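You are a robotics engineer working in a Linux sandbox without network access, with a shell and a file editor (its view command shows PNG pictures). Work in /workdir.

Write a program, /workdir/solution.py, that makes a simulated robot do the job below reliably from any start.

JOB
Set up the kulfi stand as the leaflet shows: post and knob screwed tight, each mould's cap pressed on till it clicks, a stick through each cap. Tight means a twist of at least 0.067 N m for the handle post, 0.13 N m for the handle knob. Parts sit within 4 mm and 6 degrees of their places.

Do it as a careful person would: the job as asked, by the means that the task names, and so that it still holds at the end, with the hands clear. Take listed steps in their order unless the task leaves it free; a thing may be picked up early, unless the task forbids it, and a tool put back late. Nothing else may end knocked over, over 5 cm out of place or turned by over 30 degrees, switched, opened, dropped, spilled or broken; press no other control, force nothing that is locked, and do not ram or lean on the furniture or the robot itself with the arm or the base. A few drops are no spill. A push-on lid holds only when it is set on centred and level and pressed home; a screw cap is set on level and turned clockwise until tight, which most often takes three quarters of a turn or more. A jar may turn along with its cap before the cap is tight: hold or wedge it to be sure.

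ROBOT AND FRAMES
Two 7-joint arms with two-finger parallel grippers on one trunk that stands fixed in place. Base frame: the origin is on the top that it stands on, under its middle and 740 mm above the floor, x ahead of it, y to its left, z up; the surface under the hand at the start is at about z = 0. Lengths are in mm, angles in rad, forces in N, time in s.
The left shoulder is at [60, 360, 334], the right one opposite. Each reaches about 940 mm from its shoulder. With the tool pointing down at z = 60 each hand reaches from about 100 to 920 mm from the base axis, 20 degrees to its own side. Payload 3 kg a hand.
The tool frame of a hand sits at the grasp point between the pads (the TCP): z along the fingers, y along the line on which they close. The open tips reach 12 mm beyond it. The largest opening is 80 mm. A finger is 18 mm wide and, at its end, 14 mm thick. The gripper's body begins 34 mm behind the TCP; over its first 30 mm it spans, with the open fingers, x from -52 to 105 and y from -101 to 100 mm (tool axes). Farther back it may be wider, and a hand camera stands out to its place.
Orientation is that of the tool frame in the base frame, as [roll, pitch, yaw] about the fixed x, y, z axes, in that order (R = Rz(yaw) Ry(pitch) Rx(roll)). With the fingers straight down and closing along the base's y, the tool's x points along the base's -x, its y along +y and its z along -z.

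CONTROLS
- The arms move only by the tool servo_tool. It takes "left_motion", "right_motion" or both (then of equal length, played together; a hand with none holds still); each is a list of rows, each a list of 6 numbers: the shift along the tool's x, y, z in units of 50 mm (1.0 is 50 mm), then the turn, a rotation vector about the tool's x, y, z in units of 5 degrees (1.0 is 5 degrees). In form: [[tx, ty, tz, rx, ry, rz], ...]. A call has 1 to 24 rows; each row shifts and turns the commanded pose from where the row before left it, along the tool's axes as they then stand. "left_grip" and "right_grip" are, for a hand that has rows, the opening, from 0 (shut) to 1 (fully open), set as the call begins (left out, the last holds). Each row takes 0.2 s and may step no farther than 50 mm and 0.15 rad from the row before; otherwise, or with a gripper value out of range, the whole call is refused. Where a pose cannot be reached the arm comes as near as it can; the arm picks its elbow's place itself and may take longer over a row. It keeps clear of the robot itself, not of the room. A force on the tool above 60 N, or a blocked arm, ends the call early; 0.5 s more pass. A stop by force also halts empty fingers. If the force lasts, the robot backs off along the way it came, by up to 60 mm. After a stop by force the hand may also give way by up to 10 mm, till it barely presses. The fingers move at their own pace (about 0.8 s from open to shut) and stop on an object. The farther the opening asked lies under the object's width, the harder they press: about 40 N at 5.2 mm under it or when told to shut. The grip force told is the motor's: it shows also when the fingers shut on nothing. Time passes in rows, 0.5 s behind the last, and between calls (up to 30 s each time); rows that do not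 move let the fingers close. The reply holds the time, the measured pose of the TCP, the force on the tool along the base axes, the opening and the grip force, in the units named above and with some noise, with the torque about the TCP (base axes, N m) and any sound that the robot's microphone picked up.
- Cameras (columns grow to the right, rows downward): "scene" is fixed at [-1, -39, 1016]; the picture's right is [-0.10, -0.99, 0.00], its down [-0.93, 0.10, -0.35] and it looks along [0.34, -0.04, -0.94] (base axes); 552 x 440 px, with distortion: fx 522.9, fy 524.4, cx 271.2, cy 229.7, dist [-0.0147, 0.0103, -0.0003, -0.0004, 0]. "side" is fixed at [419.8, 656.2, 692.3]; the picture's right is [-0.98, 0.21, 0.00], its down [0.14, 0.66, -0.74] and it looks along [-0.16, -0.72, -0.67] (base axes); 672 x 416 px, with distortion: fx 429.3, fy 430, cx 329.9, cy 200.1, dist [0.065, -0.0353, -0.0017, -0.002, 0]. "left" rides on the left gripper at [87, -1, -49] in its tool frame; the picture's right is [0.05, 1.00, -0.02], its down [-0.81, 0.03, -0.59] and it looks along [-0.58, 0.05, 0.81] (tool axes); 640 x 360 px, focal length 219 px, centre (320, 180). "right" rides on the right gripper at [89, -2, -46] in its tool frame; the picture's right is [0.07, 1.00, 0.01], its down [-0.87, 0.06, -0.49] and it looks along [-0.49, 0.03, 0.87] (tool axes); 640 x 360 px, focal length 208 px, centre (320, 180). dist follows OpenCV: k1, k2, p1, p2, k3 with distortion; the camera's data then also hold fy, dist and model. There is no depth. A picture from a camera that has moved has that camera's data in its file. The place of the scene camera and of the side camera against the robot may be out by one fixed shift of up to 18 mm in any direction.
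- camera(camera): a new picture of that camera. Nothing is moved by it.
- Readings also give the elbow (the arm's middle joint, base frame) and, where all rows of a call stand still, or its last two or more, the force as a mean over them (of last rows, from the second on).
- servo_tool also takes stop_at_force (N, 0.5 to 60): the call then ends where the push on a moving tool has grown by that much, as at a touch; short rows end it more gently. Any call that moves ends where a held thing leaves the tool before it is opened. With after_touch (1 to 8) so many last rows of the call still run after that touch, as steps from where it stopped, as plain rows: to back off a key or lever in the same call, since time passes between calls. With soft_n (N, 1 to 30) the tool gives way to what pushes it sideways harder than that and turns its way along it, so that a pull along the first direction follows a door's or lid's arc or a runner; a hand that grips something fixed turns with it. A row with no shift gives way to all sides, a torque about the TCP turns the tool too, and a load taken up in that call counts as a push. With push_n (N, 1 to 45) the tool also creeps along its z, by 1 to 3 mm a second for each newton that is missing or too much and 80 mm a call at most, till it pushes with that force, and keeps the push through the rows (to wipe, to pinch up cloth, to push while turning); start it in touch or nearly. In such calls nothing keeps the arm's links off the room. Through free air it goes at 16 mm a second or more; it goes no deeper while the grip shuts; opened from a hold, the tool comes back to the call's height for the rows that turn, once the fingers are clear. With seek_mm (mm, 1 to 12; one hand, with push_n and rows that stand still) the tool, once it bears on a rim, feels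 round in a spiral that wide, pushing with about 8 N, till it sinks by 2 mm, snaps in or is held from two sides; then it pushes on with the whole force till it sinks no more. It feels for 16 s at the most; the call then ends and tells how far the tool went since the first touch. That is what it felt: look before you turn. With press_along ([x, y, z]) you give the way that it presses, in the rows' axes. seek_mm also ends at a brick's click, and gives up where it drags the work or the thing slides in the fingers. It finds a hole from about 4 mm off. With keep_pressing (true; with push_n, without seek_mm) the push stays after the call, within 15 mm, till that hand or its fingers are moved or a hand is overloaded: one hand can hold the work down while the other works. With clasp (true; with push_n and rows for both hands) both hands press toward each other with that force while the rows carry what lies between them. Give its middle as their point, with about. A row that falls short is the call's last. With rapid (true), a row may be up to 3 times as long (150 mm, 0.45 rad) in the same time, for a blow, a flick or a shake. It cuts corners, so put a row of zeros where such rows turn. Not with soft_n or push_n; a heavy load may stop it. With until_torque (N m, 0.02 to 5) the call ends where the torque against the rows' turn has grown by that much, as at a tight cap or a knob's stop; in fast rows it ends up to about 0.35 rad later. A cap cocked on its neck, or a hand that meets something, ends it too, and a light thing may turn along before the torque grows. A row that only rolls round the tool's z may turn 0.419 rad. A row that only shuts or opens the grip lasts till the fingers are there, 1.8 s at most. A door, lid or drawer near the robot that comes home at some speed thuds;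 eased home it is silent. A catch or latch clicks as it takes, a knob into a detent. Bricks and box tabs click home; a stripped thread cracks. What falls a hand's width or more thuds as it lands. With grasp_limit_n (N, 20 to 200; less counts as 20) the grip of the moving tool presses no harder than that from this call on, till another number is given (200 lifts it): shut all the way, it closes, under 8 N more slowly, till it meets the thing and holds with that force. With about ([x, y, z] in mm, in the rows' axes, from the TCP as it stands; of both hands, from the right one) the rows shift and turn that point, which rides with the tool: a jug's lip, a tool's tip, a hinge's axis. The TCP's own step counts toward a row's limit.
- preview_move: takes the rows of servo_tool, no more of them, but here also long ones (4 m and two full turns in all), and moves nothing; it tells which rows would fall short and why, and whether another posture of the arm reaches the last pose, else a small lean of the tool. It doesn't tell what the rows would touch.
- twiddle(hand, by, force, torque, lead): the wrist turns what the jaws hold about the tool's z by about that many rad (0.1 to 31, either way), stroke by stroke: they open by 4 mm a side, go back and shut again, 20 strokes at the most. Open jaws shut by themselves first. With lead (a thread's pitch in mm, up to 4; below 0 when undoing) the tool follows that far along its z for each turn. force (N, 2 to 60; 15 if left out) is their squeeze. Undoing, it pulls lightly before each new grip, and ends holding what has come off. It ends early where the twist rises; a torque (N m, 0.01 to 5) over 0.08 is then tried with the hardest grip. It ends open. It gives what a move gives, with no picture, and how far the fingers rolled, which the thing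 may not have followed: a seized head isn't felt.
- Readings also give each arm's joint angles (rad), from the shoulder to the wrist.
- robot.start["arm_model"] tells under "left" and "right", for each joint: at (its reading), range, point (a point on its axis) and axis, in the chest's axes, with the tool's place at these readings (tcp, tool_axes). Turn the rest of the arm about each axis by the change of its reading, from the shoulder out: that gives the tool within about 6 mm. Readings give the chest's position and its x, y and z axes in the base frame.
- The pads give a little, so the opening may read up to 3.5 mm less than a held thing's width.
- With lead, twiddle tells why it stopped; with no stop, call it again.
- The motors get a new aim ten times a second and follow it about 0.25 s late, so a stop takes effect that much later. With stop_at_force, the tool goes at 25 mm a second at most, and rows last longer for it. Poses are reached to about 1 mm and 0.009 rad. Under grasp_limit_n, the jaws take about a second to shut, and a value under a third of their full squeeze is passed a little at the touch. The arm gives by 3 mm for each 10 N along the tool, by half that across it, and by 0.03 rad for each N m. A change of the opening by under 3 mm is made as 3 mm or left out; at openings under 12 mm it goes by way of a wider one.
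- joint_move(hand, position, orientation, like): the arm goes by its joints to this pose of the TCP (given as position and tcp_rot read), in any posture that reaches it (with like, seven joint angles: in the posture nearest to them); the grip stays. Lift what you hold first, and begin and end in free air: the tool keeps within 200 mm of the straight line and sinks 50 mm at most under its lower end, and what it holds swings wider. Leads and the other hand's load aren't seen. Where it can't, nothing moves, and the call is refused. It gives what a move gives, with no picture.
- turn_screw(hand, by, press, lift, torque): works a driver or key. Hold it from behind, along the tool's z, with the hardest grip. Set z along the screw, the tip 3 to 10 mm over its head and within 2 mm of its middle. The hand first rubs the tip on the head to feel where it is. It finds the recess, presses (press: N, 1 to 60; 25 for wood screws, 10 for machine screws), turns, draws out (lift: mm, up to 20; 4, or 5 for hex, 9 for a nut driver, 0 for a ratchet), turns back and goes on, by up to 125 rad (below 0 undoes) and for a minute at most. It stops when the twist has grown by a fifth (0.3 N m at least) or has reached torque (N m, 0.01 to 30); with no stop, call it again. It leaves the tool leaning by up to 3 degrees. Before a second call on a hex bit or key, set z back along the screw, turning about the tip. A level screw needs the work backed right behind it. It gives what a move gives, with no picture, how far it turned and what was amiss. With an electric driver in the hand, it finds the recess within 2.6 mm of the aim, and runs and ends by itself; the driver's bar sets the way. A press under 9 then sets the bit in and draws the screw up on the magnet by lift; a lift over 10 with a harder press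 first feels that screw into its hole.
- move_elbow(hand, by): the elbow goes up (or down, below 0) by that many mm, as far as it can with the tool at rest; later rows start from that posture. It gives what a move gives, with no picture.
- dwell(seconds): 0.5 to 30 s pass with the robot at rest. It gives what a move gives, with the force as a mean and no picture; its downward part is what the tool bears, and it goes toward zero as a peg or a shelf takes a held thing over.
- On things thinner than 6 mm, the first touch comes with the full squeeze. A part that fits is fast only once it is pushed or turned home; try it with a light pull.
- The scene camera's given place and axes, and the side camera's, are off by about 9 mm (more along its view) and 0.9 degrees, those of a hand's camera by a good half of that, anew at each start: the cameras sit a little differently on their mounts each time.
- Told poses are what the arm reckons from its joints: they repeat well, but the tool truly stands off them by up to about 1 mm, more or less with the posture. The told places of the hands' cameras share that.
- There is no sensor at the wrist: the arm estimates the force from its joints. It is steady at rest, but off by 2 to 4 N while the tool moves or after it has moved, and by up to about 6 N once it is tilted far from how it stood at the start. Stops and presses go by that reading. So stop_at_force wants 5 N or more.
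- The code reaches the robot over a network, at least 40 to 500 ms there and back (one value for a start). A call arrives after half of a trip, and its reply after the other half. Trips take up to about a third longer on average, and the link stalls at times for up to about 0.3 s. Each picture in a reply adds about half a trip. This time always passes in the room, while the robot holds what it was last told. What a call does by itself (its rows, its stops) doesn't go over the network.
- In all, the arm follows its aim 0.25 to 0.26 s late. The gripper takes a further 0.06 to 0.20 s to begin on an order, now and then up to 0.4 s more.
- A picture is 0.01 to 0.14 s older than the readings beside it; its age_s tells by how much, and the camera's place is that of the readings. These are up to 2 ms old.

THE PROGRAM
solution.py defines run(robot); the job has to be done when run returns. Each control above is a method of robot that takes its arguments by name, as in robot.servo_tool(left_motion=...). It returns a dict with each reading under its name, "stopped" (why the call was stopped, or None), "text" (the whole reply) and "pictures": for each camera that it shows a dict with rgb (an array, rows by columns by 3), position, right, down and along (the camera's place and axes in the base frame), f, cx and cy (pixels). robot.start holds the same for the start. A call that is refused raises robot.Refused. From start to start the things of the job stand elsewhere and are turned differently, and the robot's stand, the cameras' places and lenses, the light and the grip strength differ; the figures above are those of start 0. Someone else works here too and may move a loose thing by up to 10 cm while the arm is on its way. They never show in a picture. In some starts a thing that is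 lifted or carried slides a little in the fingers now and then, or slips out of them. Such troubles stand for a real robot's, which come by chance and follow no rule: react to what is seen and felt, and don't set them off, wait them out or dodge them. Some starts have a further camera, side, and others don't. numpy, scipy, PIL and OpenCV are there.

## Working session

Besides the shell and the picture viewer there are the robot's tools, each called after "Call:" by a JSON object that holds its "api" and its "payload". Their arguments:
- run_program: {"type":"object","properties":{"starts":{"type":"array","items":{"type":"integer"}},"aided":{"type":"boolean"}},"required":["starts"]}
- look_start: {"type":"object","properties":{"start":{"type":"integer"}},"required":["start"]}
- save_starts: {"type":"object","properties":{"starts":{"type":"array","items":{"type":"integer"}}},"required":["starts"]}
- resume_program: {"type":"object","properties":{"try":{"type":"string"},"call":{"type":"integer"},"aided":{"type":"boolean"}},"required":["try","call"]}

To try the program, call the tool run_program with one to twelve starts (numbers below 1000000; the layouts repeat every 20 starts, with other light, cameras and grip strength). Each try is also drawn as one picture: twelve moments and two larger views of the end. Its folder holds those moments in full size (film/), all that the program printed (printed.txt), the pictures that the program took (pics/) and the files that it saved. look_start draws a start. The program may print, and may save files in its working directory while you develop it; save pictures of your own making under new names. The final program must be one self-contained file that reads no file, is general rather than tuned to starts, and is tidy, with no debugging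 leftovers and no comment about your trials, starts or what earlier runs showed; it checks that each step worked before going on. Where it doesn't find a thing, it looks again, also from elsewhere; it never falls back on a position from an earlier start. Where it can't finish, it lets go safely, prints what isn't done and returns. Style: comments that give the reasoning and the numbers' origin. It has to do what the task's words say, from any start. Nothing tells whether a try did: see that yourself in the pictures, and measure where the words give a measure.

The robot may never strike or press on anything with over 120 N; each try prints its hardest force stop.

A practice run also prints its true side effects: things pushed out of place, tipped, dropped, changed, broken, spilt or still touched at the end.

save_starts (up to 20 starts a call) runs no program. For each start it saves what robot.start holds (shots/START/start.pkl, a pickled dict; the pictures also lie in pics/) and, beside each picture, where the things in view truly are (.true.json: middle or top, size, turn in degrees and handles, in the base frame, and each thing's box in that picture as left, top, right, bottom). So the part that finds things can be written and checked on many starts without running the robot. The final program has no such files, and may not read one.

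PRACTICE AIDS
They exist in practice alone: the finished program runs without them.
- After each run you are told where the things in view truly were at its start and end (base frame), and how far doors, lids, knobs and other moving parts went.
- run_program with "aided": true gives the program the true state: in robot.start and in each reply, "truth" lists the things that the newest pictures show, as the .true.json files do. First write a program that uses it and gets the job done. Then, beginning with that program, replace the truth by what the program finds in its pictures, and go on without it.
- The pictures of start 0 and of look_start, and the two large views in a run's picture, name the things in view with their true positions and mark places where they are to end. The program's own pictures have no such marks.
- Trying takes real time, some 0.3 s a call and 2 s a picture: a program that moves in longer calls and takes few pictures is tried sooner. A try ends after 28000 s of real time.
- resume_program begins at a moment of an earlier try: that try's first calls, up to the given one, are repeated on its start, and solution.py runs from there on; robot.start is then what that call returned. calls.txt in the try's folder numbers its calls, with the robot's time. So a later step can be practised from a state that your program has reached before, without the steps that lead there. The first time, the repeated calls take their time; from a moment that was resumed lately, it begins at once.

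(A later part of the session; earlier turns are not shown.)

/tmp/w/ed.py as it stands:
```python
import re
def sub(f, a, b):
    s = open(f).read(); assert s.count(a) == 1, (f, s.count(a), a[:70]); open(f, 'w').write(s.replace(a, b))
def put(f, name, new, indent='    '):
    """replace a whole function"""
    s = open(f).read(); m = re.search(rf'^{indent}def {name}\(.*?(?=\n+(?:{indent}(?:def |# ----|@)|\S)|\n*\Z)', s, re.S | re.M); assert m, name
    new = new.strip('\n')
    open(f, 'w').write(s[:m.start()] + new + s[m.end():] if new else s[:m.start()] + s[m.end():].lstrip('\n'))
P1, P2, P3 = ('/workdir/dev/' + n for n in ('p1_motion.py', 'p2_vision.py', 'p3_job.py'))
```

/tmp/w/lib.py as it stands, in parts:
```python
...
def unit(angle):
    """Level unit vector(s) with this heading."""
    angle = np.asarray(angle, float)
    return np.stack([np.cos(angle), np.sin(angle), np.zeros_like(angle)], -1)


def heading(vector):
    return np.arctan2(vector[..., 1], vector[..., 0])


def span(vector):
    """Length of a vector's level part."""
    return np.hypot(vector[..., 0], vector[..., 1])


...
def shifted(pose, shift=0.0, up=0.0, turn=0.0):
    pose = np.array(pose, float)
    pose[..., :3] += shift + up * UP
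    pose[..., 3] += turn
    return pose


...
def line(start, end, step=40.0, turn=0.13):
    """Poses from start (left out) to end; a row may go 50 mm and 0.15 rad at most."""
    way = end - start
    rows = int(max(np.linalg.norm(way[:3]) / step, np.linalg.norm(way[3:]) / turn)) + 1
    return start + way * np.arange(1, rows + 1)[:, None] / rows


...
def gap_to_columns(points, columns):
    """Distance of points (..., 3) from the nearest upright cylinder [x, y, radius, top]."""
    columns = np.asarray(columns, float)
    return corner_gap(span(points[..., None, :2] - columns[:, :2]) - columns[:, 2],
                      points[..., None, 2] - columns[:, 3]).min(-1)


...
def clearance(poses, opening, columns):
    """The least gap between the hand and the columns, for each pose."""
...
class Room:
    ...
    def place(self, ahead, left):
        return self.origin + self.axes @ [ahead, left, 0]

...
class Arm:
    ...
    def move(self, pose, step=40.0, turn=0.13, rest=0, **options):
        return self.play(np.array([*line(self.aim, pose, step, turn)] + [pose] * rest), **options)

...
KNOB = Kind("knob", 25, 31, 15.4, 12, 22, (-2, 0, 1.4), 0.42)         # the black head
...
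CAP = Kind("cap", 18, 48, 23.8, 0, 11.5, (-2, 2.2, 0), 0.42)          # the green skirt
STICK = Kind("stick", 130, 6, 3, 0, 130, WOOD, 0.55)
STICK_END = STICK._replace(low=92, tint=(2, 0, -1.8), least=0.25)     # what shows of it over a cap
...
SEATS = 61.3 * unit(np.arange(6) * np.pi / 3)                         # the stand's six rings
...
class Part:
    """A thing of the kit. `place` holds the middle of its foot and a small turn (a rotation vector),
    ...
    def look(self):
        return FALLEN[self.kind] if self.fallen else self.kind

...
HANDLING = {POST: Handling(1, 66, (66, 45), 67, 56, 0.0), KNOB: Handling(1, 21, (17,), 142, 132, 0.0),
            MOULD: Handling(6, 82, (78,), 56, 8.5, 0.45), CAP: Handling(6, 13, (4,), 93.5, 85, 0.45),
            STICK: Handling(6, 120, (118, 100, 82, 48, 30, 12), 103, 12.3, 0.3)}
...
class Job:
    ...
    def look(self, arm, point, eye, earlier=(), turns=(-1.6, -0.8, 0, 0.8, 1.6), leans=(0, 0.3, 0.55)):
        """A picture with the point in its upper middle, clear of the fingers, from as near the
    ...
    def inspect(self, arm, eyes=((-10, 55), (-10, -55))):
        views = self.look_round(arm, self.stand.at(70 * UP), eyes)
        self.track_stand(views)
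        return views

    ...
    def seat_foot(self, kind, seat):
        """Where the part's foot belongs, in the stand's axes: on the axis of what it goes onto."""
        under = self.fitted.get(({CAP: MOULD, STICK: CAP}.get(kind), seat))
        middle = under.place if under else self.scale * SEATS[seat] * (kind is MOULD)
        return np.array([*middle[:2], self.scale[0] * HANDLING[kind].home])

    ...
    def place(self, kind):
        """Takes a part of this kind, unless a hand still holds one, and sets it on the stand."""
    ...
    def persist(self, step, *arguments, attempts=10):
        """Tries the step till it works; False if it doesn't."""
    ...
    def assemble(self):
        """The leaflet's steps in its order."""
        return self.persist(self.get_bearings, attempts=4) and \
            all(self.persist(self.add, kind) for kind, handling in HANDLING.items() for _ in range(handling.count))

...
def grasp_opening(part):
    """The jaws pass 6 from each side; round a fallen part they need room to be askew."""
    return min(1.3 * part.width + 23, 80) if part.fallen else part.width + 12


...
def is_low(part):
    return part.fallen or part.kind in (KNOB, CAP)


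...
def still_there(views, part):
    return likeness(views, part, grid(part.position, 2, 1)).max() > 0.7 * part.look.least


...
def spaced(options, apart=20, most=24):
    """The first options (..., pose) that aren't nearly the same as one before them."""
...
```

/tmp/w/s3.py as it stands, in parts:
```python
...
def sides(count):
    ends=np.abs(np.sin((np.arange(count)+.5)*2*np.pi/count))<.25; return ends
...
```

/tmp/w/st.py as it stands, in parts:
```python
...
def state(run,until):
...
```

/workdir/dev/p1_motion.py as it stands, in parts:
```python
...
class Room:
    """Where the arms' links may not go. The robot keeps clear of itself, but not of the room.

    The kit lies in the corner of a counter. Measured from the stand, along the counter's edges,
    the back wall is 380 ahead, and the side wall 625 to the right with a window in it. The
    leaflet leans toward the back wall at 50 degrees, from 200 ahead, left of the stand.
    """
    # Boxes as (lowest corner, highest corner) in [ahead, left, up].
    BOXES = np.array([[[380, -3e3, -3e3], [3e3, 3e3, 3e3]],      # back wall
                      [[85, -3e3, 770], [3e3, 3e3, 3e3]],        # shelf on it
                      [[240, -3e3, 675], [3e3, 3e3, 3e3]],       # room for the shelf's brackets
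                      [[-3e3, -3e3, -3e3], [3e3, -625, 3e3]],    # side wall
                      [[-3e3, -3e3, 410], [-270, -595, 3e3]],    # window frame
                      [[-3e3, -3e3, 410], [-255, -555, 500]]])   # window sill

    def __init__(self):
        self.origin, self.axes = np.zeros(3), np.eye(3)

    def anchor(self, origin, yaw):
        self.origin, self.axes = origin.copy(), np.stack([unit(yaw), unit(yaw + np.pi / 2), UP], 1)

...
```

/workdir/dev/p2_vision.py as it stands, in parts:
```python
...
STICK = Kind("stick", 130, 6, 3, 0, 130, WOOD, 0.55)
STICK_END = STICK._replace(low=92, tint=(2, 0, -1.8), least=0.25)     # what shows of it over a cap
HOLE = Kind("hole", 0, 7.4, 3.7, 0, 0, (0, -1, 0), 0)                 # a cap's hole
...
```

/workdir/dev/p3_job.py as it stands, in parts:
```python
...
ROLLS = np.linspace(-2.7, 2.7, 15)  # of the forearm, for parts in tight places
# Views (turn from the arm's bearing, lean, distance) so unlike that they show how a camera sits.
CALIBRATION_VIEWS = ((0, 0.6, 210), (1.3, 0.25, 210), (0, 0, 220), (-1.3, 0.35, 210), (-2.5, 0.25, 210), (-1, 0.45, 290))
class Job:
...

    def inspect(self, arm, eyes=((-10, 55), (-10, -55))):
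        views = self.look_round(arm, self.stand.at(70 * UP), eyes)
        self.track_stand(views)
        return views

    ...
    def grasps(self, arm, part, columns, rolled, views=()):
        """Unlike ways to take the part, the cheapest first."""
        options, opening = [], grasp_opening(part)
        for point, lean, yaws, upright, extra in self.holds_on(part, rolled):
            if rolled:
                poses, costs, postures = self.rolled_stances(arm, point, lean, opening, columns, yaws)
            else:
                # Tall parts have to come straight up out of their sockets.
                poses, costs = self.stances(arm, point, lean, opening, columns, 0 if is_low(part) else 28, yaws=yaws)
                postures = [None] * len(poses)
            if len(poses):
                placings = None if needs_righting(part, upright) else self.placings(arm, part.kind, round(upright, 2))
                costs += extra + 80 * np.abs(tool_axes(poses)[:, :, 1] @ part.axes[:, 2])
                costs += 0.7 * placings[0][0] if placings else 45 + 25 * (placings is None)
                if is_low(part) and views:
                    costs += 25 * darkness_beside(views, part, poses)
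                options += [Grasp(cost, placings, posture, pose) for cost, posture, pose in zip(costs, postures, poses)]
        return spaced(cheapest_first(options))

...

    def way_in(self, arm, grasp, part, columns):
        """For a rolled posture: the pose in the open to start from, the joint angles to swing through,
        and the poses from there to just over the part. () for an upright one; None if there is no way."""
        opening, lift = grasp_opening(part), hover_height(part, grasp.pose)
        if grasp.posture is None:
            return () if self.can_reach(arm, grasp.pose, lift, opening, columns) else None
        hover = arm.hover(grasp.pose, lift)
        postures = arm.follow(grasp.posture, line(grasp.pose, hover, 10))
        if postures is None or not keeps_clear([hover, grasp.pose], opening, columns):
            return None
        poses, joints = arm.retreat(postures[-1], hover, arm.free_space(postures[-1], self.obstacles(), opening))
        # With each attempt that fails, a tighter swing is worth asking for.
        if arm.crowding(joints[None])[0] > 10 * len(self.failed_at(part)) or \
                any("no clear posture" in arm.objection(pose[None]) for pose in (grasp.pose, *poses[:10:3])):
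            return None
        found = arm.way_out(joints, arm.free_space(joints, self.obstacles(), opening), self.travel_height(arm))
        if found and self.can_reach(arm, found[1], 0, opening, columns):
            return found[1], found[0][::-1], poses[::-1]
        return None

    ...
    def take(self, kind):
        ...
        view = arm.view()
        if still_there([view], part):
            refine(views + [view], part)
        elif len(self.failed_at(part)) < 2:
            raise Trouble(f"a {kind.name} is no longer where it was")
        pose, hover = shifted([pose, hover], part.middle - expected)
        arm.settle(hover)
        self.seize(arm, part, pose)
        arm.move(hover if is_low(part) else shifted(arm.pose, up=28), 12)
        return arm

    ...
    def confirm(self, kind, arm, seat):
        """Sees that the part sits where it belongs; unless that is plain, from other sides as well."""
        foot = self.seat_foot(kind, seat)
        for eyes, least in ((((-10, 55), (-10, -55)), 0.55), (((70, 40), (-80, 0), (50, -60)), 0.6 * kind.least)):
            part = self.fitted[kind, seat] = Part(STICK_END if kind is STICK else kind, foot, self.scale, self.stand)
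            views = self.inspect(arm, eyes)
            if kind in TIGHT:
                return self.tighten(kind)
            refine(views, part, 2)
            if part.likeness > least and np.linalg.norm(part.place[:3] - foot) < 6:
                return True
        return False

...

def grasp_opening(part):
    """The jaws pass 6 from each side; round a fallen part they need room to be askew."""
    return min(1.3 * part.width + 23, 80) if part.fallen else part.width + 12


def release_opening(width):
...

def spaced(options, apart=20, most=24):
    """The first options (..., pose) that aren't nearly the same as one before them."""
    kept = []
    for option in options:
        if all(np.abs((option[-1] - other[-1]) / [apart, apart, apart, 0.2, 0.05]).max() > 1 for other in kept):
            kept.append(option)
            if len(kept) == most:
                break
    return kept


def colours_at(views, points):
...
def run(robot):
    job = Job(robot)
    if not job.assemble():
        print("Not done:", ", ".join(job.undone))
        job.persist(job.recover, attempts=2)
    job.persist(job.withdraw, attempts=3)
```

```bash
cd /tmp/w && cat > e61.py <<'EOF'
from ed import *
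sub(P1,'''    leaflet leans toward the back wall at 50 degrees, from 200 ahead, left of the stand.
''','''    leaflet leans toward the back wall at 50 degrees, from 200 ahead, left of the stand. The
    counter ends 575 to the left, at a side table with another leaflet on it.
''')
sub(P1,'''                      [[-3e3, -3e3, -3e3], [3e3, -625, 3e3]],    # side wall
''','''                      [[-60, 585, -3e3], [3e3, 3e3, 220]],       # side table and its leaflet
                      [[-3e3, -3e3, -3e3], [3e3, -625, 3e3]],    # side wall
''')
sub(P3,'''    def way_in(self, arm, grasp, part, columns):''','''    def way_from_stand(self, part, pose):
        """The shift that draws a low part, gripped at this pose, out from under the stand's rings.
        Lifted there, it would take a mould up with it."""
        columns, middle = np.array(part.columns()), self.stand.position
        innermost = columns[span(columns[:, :3] - middle).argmin(), :3]
        shifts = np.arange(0, 130, 5)[:, None] * unit(heading(pose[:3] - innermost + 0.05 * (innermost - middle)))
        overlaps = gap_to_columns(middle - shifts, columns) < self.scale[0] * (SEATS[0, 0] + CAP.radius + 1)
        return shifts[overlaps.argmin() if is_low(part) and span(pose[:3] - middle) > self.stand.width / 2 else 0]

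    def way_in(self, arm, grasp, part, columns):''')
sub(P3,'''        if grasp.posture is None:
            return () if''','''        out = shifted(grasp.pose, self.way_from_stand(part, grasp.pose))
        if (out != grasp.pose).any() and clearance(np.r_[line(grasp.pose, out, 8), line(out, shifted(out, up=lift), 8)],
                                                   part.width, columns).min() < 0:
            return None
        if grasp.posture is None:
            return () if''')
sub(P3,'''        arm.move(hover if is_low(part) else shifted(arm.pose, up=28), 12)
''','''        out = self.way_from_stand(part, pose)
        if out.any():
            arm.move(shifted(arm.pose, up=5))
            arm.move(shifted(arm.pose, out, up=5), 8)
        arm.move(shifted(hover, out) if is_low(part) else shifted(arm.pose, up=28), 12)
''')
put(P3,'grasp_opening','''def grasp_opening(part):
    """The jaws pass 6 from each side, and 4.5 from the knob, which lies close to the post's socket.
    Round a fallen part they need room to be askew."""
    return min(1.3 * part.width + 23, 80) if part.fallen else part.width + (9 if part.kind is KNOB else 12)
''',0)
put(P3,'spaced','''def spaced(options, apart=20, most=24):
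    """The first options (..., pose) that aren't nearly the same as one before them; where that
    leaves few, some from between them as well."""
    kept = []
    for least, option in product((1, 0.3), options):
        if all(np.abs((option[-1] - other[-1]) / [apart, apart, apart, 0.2, 0.05]).max() > least for other in kept):
            kept.append(option)
            if len(kept) == most:
                break
    return kept
''',0)
sub(P3,'''        return self.persist(self.get_bearings, attempts=4) and \\
            all(self.persist(self.add, kind) for kind, handling in HANDLING.items() for _ in range(handling.count))
''','''        return self.persist(self.get_bearings, attempts=4) and \\
            all(self.persist(self.add, kind) for kind, handling in HANDLING.items() for _ in range(handling.count))

    def review(self):
        """A last look from all sides: later work may have disturbed what was in its place."""
        views = self.inspect(self.working, ROUND_STAND)
        self.undone = [f"{kind.name} in seat {seat + 1}" for (kind, seat), part in self.fitted.items()
                       if kind in (CAP, STICK) and not any(still_there([view], part) for view in views)]
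''')
sub(P3,'''    if not job.assemble():
        print("Not done:", ", ".join(job.undone))
''','''    if job.assemble():
        job.persist(job.review, attempts=2)
    if job.undone:
        print("Not done:", ", ".join(job.undone))
''')
sub(P3,'''    def inspect(self, arm, eyes=((-10, 55), (-10, -55))):''','''    def inspect(self, arm, eyes=OVER_STAND):''')
sub(P3,'''((((-10, 55), (-10, -55)), 0.55), (((70, 40), (-80, 0), (50, -60)), 0.6 * kind.least))''','''((OVER_STAND, 0.55), (ROUND_STAND, 0.6 * look.least))''')
sub(P3,'''        foot = self.seat_foot(kind, seat)
        for eyes''','''        foot, look = self.seat_foot(kind, seat), STICK_END if kind is STICK else kind
        for eyes''')
sub(P3,'''Part(STICK_END if kind is STICK else kind, foot, self.scale, self.stand)''','''Part(look, foot, self.scale, self.stand)''')
sub(P2,'''tint=(2, 0, -1.8), least=0.25)''','''tint=(2, 0, -1.8), least=0.32)''')
sub(P3,'''# Views (turn from''','''# Eyes (ahead, left) for looking at the stand: to each side of the knob, and from three more sides.
OVER_STAND, ROUND_STAND = ((-10, 55), (-10, -55)), ((70, 40), (-80, 0), (50, -60))
# Views (turn from''')
EOF
python3 e61.py && /workdir/dev/build && cat > a.py <<'EOF'
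from st import *
j=state('050_start1024',256); j.stand.place[:3]=[337,-105,-4]; j.scale[:]=1.05
p=M.Part(M.STICK,[462.4,-227,7.5],j.scale); p.fallen=True; p.rest_axes=M.Rotation.from_euler('yz',[np.pi/2,np.arctan2(.91,-.42)]).as_matrix()
print(p.middle,j.way_from_stand(p,np.array([457,-215,19,2,.1])))
for r in (95,105,118,300,30):
    p=M.Part(M.CAP,[337+r,-105,3],j.scale); print(j.way_from_stand(p,np.array([337+r,-105,19,2,.1])))
EOF
python3 a.py; sed -n 1,200p /workdir/dev/hook.py | head -70
```

```text
[167.54 302.24   5.45] [[301.99 282.85  20.39  29.  ]
 [205.81 325.9   14.12  21.21]
 [200.6  324.97   9.1   22.83]]
lean 0.8 21.95674451651629 30.818989109469236
[-1.6 -1.5 -1.4 -1.3 -1.3 -1.2 -1.1 -1.  -0.9 -0.8 -0.7 -0.6 -0.6 -0.5 -0.4 -0.3 -0.2 -0.1 -0.   0.1  0.1]
slack [-27.5 -25.  -22.5 -20.1 -17.9 -15.9 -14.1 -12.5 -11.1  -9.9  -9.1  -8.5  -8.1  -8.1  -8.3  -8.8  -9.6 -10.6 -11.9 -13.4 -15.2]
things [75. 61. 49. 37. 27. 19. 15. 14. 17. 23. 33. 44. 56. 69. 75. 66. 59. 54. 51. 50. 49.]
fixed [-12.6  -4.7   3.7  10.1  11.3  10.1   9.2   8.8   8.7   9.1   9.8  11.   12.1  12.2  11.5  10.2   9.3   8.5   7.7   8.4   9.7]
sock [ 0.5 -0.9 -2.2 -3.8 -5.1 -5.4 -5.4 -5.3 -5.3 -4.1 -3.  -1.7 -0.3  1.4  2.5  4.4  6.3  8.   9.5 10.9  9.7]
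lean 0.9 21.95674451651629 30.511565585102865
[-1.6 -1.5 -1.4 -1.3 -1.3 -1.2 -1.1 -1.  -0.9 -0.8 -0.7 -0.6 -0.6 -0.5 -0.4 -0.3 -0.2 -0.1 -0.   0.1  0.1]
slack [-11.   -7.8  -4.8  -1.9   0.8   3.2   5.4   7.4   9.   10.4  11.4  12.2  12.6  12.6  12.4  11.8  10.8   9.6   8.    6.2   4.1]
things [ 68.  53.  37.  22.   9.  -2.  -9. -10.  -5.   4.  17.  31.  46.  58.  57.  50.  42.  35.  32.  31.  31.]
fixed [-9.7 -1.5  7.1 10.1 11.8 13.9 15.4 15.6 14.8 13.7 13.9 15.4 14.6 11.5  7.9  5.1  3.1  2.   2.1 -1.2  3.1]
sock [ 0.5 -1.3 -3.  -4.1 -4.9 -5.7 -5.4 -5.2 -5.1 -4.3 -2.9 -1.5 -0.1  0.5  2.   3.7  5.3  6.7  8.   7.1  5.5]
lean 1.0 25.125829415560123 30.05917031289629
[-1.6 -1.5 -1.4 -1.3 -1.3 -1.2 -1.1 -1.  -0.9 -0.8 -0.7 -0.6 -0.6 -0.5 -0.4 -0.3 -0.2 -0.1 -0.   0.1  0.1]
slack [ 4.8  8.5 12.1 15.4 18.5 21.3 23.9 26.1 28.  29.5 30.7 31.6 32.  32.1 31.8 31.1 30.  28.6 26.8 24.7 22.3]
things [ 61.  49.  32.  14.  -2. -18. -29. -31. -23.  -9.   8.  25.  42.  40.  39.  35.  28.  20.  15.  15.  15.]
fixed [-6.9  1.6  6.8  5.5  4.7  5.1  6.2  6.3  5.6  4.7  5.   6.7  6.8  4.5  1.8  0.2 -1.3 -1.8 -1.3 -5.3 -2.8]
sock [ 2.1  0.  -1.6 -3.  -4.7 -5.  -5.3 -4.5 -3.5 -2.5 -1.4 -0.2  1.4  2.6  3.8  5.3  6.6  7.9  7.7  5.2  3.6]
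lean 1.15 34.90731793428105 29.119028532162123
24 [167.54 302.24  27.41   0.17   0.9 ] False
27 [167.54 302.24  27.41  -0.26   0.9 ] True
34 [167.54 302.24  30.58  -0.44   1.  ] False
37 [167.54 302.24  30.58   0.22   1.  ] False
41 [167.54 302.24  27.41  -0.04   0.9 ] False
50 [167.54 302.24  30.58   0.57   1.  ] False
51 [167.54 302.24  27.41  -0.48   0.9 ] True
53 [167.54 302.24  30.58  -1.53   1.  ] True
[[ 382. -297.  283.   56.  389.  155.  343.]
 [ 370. -256.  391.   56.  411.  196.  385.]
 [ 434. -206.  317.   60.  391.  184.  309.]
 [ 391. -113.  277.   60.  304.  197.  212.]
 [ 364.  -40.  172.   45.  245.  164.   97.]
 [ 319.   60.  123.   56.  187.  154.   -1.]
 [ 302.   82.  194.   56.  189.  189.   -2.]
 [ 383.  129.  199.   50.  285.  157.   55.]
 [ 307.  191.  161.   45.  245.  195.   29.]]
[[ 375. -258.  352.   56.  394.  194.  359.]
 [ 333. -212.  450.   56.  390.  242.  385.]
 [ 404. -157.  386.   60.  387.  212.  314.]
 [ 358.  -76.  328.   60.  296.  254.  206.]
 [ 332.  -26.  211.   45.  223.  213.  108.]
 [ 283.   60.  142.   56.  154.  154.  -11.]
 [ 262.   94.  207.   56.  163.  163.    7.]
 [ 347.  135.  212.   50.  259.  193.   37.]
 [ 279.  195.  158.   45.  227.  214.   30.]]
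[284.91 112.91  -1.68] [[[np.float64(284.91121667763235), np.float64(112.91143923883813), np.float64(8.364474101530016), np.float64(146.78838341777868)], [np.float64(284.91121667763235), np.float64(112.91143923883813), 7, np.float64(146.78838341777868)]]]


# ======== development hook ========
import pickle, time, traceback, functools
np.set_printoptions(precision=2, suppress=True, linewidth=220)
_LOG = open('log.txt', 'w'); _S = dict(clock=0, n=0, truth=[], rec=[], job=None, depth=0)
def log(*a): print(f"[{_S['n']} {_S['clock']:.0f}s]", *a, file=_LOG, flush=True)
class _Spy:
    def __init__(s, robot): s._r = robot; s.start = robot.start; s.Refused = robot.Refused; _S['rec'].append(('start', {}, robot.start))
    def __getattr__(s, name):
        f = getattr(s._r, name)
        def call(**k):
            try: d = f(**k)
            except s.Refused as e:
                _S['rec'].append((name, k, str(e))); log('REFUSED', name, e); raise
            _S['n'] += 1; _S['clock'] = d.get('clock', _S['clock'])
            if d.get('truth'): _S['truth'] = d['truth']
            e = dict(d)
            if e.get('pictures'): e['pictures'] = {c: dict(p, rgb=cv2.imencode('.png', p['rgb'], [cv2.IMWRITE_PNG_COMPRESSION, 1])[1] if _KEEP else None) for c, p in e['pictures'].items()}
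            _S['rec'].append((name, k, e))
            if d.get('stopped'): log('   stopped:', str(d['stopped'])[:110])
            if d.get('heard'): log('   heard:', d['heard'])
            return d
        return call
_KEEP = False
def _short(x):
    if isinstance(x, Arm): return x.name
    if isinstance(x, Kind): return x.name
    if isinstance(x, Part): return f'{x.kind.name}{x.position}'
    if callable(x): return ''
    if isinstance(x, View): return 'V'
    if isinstance(x, list) and len(x) > 8: return '..'
    if isinstance(x, (list, tuple)): return '(' + ','.join(_short(y) for y in x[:4]) + ')'
    if isinstance(x, np.ndarray) and x.ndim > 1: return str(x[-1])
    if isinstance(x, float): return f'{x:.2f}'
    return str(x)
def _wrap(cls, name, before=False, after=None):
    f = getattr(cls, name)
    @functools.wraps(f)
    def g(self, *a, **k):
        if before: log('>', name, *map(_short, a))
        try: r = f(self, *a, **k)
        except Trouble as e:
            if not hasattr(e, 'told'):
                e.told = 1; log('!! TROUBLE', e, 'in', '/'.join(fr.name for fr in traceback.extract_tb(e.__traceback__) if fr.name != 'g'))
            raise
        if after: log('<', name, *map(_short, a), '=', after(self, r, *a))
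        return r
    setattr(cls, name, g)
_NAMES = {'stand': 'kulfi stand', 'mould': 'kulfi mould', 'stick': 'kulfi stick', 'post': 'handle post', 'knob': 'handle knob', 'cap': 'kulfi mould cap'}
def _err(part):
    c = part.at(UP * (33.5 if part.kind is STAND else part.kind.height / 2))
    T = [t for t in _S['truth'] if t['name'] == _NAMES[part.kind.name] and span(c - t['centre']) < 30]
    return '' if not T else 'err' + str((c - min(T, key=lambda t: span(c - t['centre']))['centre']).round(1))
def _loose(job):
    return ' | '.join(f'{k.name} ' + ' '.join(f'({p.position[0]:.0f},{p.position[1]:.0f},{p.position[2]:.0f}:{p.likeness:.2f})' for p in job.loose if p.kind is k) for k in HANDLING if any(p.kind is k for p in job.loose))
exec(_HOOKS)
_run = run
def run(robot):
    t = time.time()
    try: _run(_Spy(robot))
    except Exception: log(traceback.format_exc()); raise
    finally:
        log('END real', round(time.time() - t), 'cpu', round(time.process_time()), 'pics', sum(r[0] == 'camera' for r in _S['rec']))
        pickle.dump(_S['rec'], open('rec.pkl', 'wb'))Traceback (most recent call last):
  File "/tmp/w/e61.py", line 34, in <module>
    put(P3,'grasp_opening','''def grasp_opening(part):
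    ~~~^^^^^^^^^^^^^^^^^^^^^^^^^^^^^^^^^^^^^^^^^^^^^^^
        """The jaws pass 6 from each side, and 4.5 from the knob, which lies close to the post's socket.
        ^^^^^^^^^^^^^^^^^^^^^^^^^^^^^^^^^^^^^^^^^^^^^^^^^^^^^^^^^^^^^^^^^^^^^^^^^^^^^^^^^^^^^^^^^^^^^^^^
        Round a fallen part they need room to be askew."""
        ^^^^^^^^^^^^^^^^^^^^^^^^^^^^^^^^^^^^^^^^^^^^^^^^^^
        return min(1.3 * part.width + 23, 80) if part.fallen else part.width + (9 if part.kind is KNOB else 12)
        ^^^^^^^^^^^^^^^^^^^^^^^^^^^^^^^^^^^^^^^^^^^^^^^^^^^^^^^^^^^^^^^^^^^^^^^^^^^^^^^^^^^^^^^^^^^^^^^^^^^^^^^
    ''',0)
    ^^^^^^
  File "/tmp/w/ed.py", line 6, in put
    s = open(f).read(); m = re.search(rf'^{indent}def {name}\(.*?(?=\n+(?:{indent}(?:def |# ----|@)|\S)|\n*\Z)', s, re.S | re.M); assert m, name
                                                                                                                                         ^
AssertionError: grasp_opening
```

```bash
cd /tmp/w; cat e61.py; cat ed.py; cat /workdir/dev/build
```

```text
from ed import *
sub(P1,'''    leaflet leans toward the back wall at 50 degrees, from 200 ahead, left of the stand.
''','''    leaflet leans toward the back wall at 50 degrees, from 200 ahead, left of the stand. The
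    counter ends 575 to the left, at a side table with another leaflet on it.
''')
sub(P1,'''                      [[-3e3, -3e3, -3e3], [3e3, -625, 3e3]],    # side wall
''','''                      [[-60, 585, -3e3], [3e3, 3e3, 220]],       # side table and its leaflet
                      [[-3e3, -3e3, -3e3], [3e3, -625, 3e3]],    # side wall
''')
sub(P3,'''    def way_in(self, arm, grasp, part, columns):''','''    def way_from_stand(self, part, pose):
        """The shift that draws a low part, gripped at this pose, out from under the stand's rings.
        Lifted there, it would take a mould up with it."""
        columns, middle = np.array(part.columns()), self.stand.position
        innermost = columns[span(columns[:, :3] - middle).argmin(), :3]
        shifts = np.arange(0, 130, 5)[:, None] * unit(heading(pose[:3] - innermost + 0.05 * (innermost - middle)))
        overlaps = gap_to_columns(middle - shifts, columns) < self.scale[0] * (SEATS[0, 0] + CAP.radius + 1)
        return shifts[overlaps.argmin() if is_low(part) and span(pose[:3] - middle) > self.stand.width / 2 else 0]

    def way_in(self, arm, grasp, part, columns):''')
sub(P3,'''        if grasp.posture is None:
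            return () if''','''        out = shifted(grasp.pose, self.way_from_stand(part, grasp.pose))
        if (out != grasp.pose).any() and clearance(np.r_[line(grasp.pose, out, 8), line(out, shifted(out, up=lift), 8)],
                                                   part.width, columns).min() < 0:
            return None
        if grasp.posture is None:
            return () if''')
sub(P3,'''        arm.move(hover if is_low(part) else shifted(arm.pose, up=28), 12)
''','''        out = self.way_from_stand(part, pose)
        if out.any():
            arm.move(shifted(arm.pose, up=5))
            arm.move(shifted(arm.pose, out, up=5), 8)
        arm.move(shifted(hover, out) if is_low(part) else shifted(arm.pose, up=28), 12)
''')
put(P3,'grasp_opening','''def grasp_opening(part):
    """The jaws pass 6 from each side, and 4.5 from the knob, which lies close to the post's socket.
    Round a fallen part they need room to be askew."""
    return min(1.3 * part.width + 23, 80) if part.fallen else part.width + (9 if part.kind is KNOB else 12)
''',0)
put(P3,'spaced','''def spaced(options, apart=20, most=24):
    """The first options (..., pose) that aren't nearly the same as one before them; where that
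    leaves few, some from between them as well."""
    kept = []
    for least, option in product((1, 0.3), options):
        if all(np.abs((option[-1] - other[-1]) / [apart, apart, apart, 0.2, 0.05]).max() > least for other in kept):
            kept.append(option)
            if len(kept) == most:
                break
    return kept
''',0)
sub(P3,'''        return self.persist(self.get_bearings, attempts=4) and \\
            all(self.persist(self.add, kind) for kind, handling in HANDLING.items() for _ in range(handling.count))
''','''        return self.persist(self.get_bearings, attempts=4) and \\
            all(self.persist(self.add, kind) for kind, handling in HANDLING.items() for _ in range(handling.count))

    def review(self):
        """A last look from all sides: later work may have disturbed what was in its place."""
        views = self.inspect(self.working, ROUND_STAND)
        self.undone = [f"{kind.name} in seat {seat + 1}" for (kind, seat), part in self.fitted.items()
                       if kind in (CAP, STICK) and not any(still_there([view], part) for view in views)]
''')
sub(P3,'''    if not job.assemble():
        print("Not done:", ", ".join(job.undone))
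''','''    if job.assemble():
        job.persist(job.review, attempts=2)
    if job.undone:
        print("Not done:", ", ".join(job.undone))
''')
sub(P3,'''    def inspect(self, arm, eyes=((-10, 55), (-10, -55))):''','''    def inspect(self, arm, eyes=OVER_STAND):''')
sub(P3,'''((((-10, 55), (-10, -55)), 0.55), (((70, 40), (-80, 0), (50, -60)), 0.6 * kind.least))''','''((OVER_STAND, 0.55), (ROUND_STAND, 0.6 * look.least))''')
sub(P3,'''        foot = self.seat_foot(kind, seat)
        for eyes''','''        foot, look = self.seat_foot(kind, seat), STICK_END if kind is STICK else kind
        for eyes''')
sub(P3,'''Part(STICK_END if kind is STICK else kind, foot, self.scale, self.stand)''','''Part(look, foot, self.scale, self.stand)''')
sub(P2,'''tint=(2, 0, -1.8), least=0.25)''','''tint=(2, 0, -1.8), least=0.32)''')
sub(P3,'''# Views (turn from''','''# Eyes (ahead, left) for looking at the stand: to each side of the knob, and from three more sides.
OVER_STAND, ROUND_STAND = ((-10, 55), (-10, -55)), ((70, 40), (-80, 0), (50, -60))
# Views (turn from''')
import re
def sub(f, a, b):
    s = open(f).read(); assert s.count(a) == 1, (f, s.count(a), a[:70]); open(f, 'w').write(s.replace(a, b))
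def put(f, name, new, indent='    '):
    """replace a whole function"""
    s = open(f).read(); m = re.search(rf'^{indent}def {name}\(.*?(?=\n+(?:{indent}(?:def |# ----|@)|\S)|\n*\Z)', s, re.S | re.M); assert m, name
    new = new.strip('\n')
    open(f, 'w').write(s[:m.start()] + new + s[m.end():] if new else s[:m.start()] + s[m.end():].lstrip('\n'))
P1, P2, P3 = ('/workdir/dev/' + n for n in ('p1_motion.py', 'p2_vision.py', 'p3_job.py'))
#!/bin/bash
# build [final]
cd /workdir/dev; cat p1_motion.py p2_vision.py p3_job.py > /tmp/w/lib.py
if [ "$1" = final ]; then cp /tmp/w/lib.py ../solution.py; else
{ cat /tmp/w/lib.py; echo; echo "_HOOKS = r'''"; cat hooks.txt; echo "'''"; cat hook.py; } > ../solution.py; fi
python3 -m py_compile ../solution.py && (python3 -m pyflakes /tmp/w/lib.py 2>/dev/null; wc -l /tmp/w/lib.py)
rm -rf ../__pycache__
```

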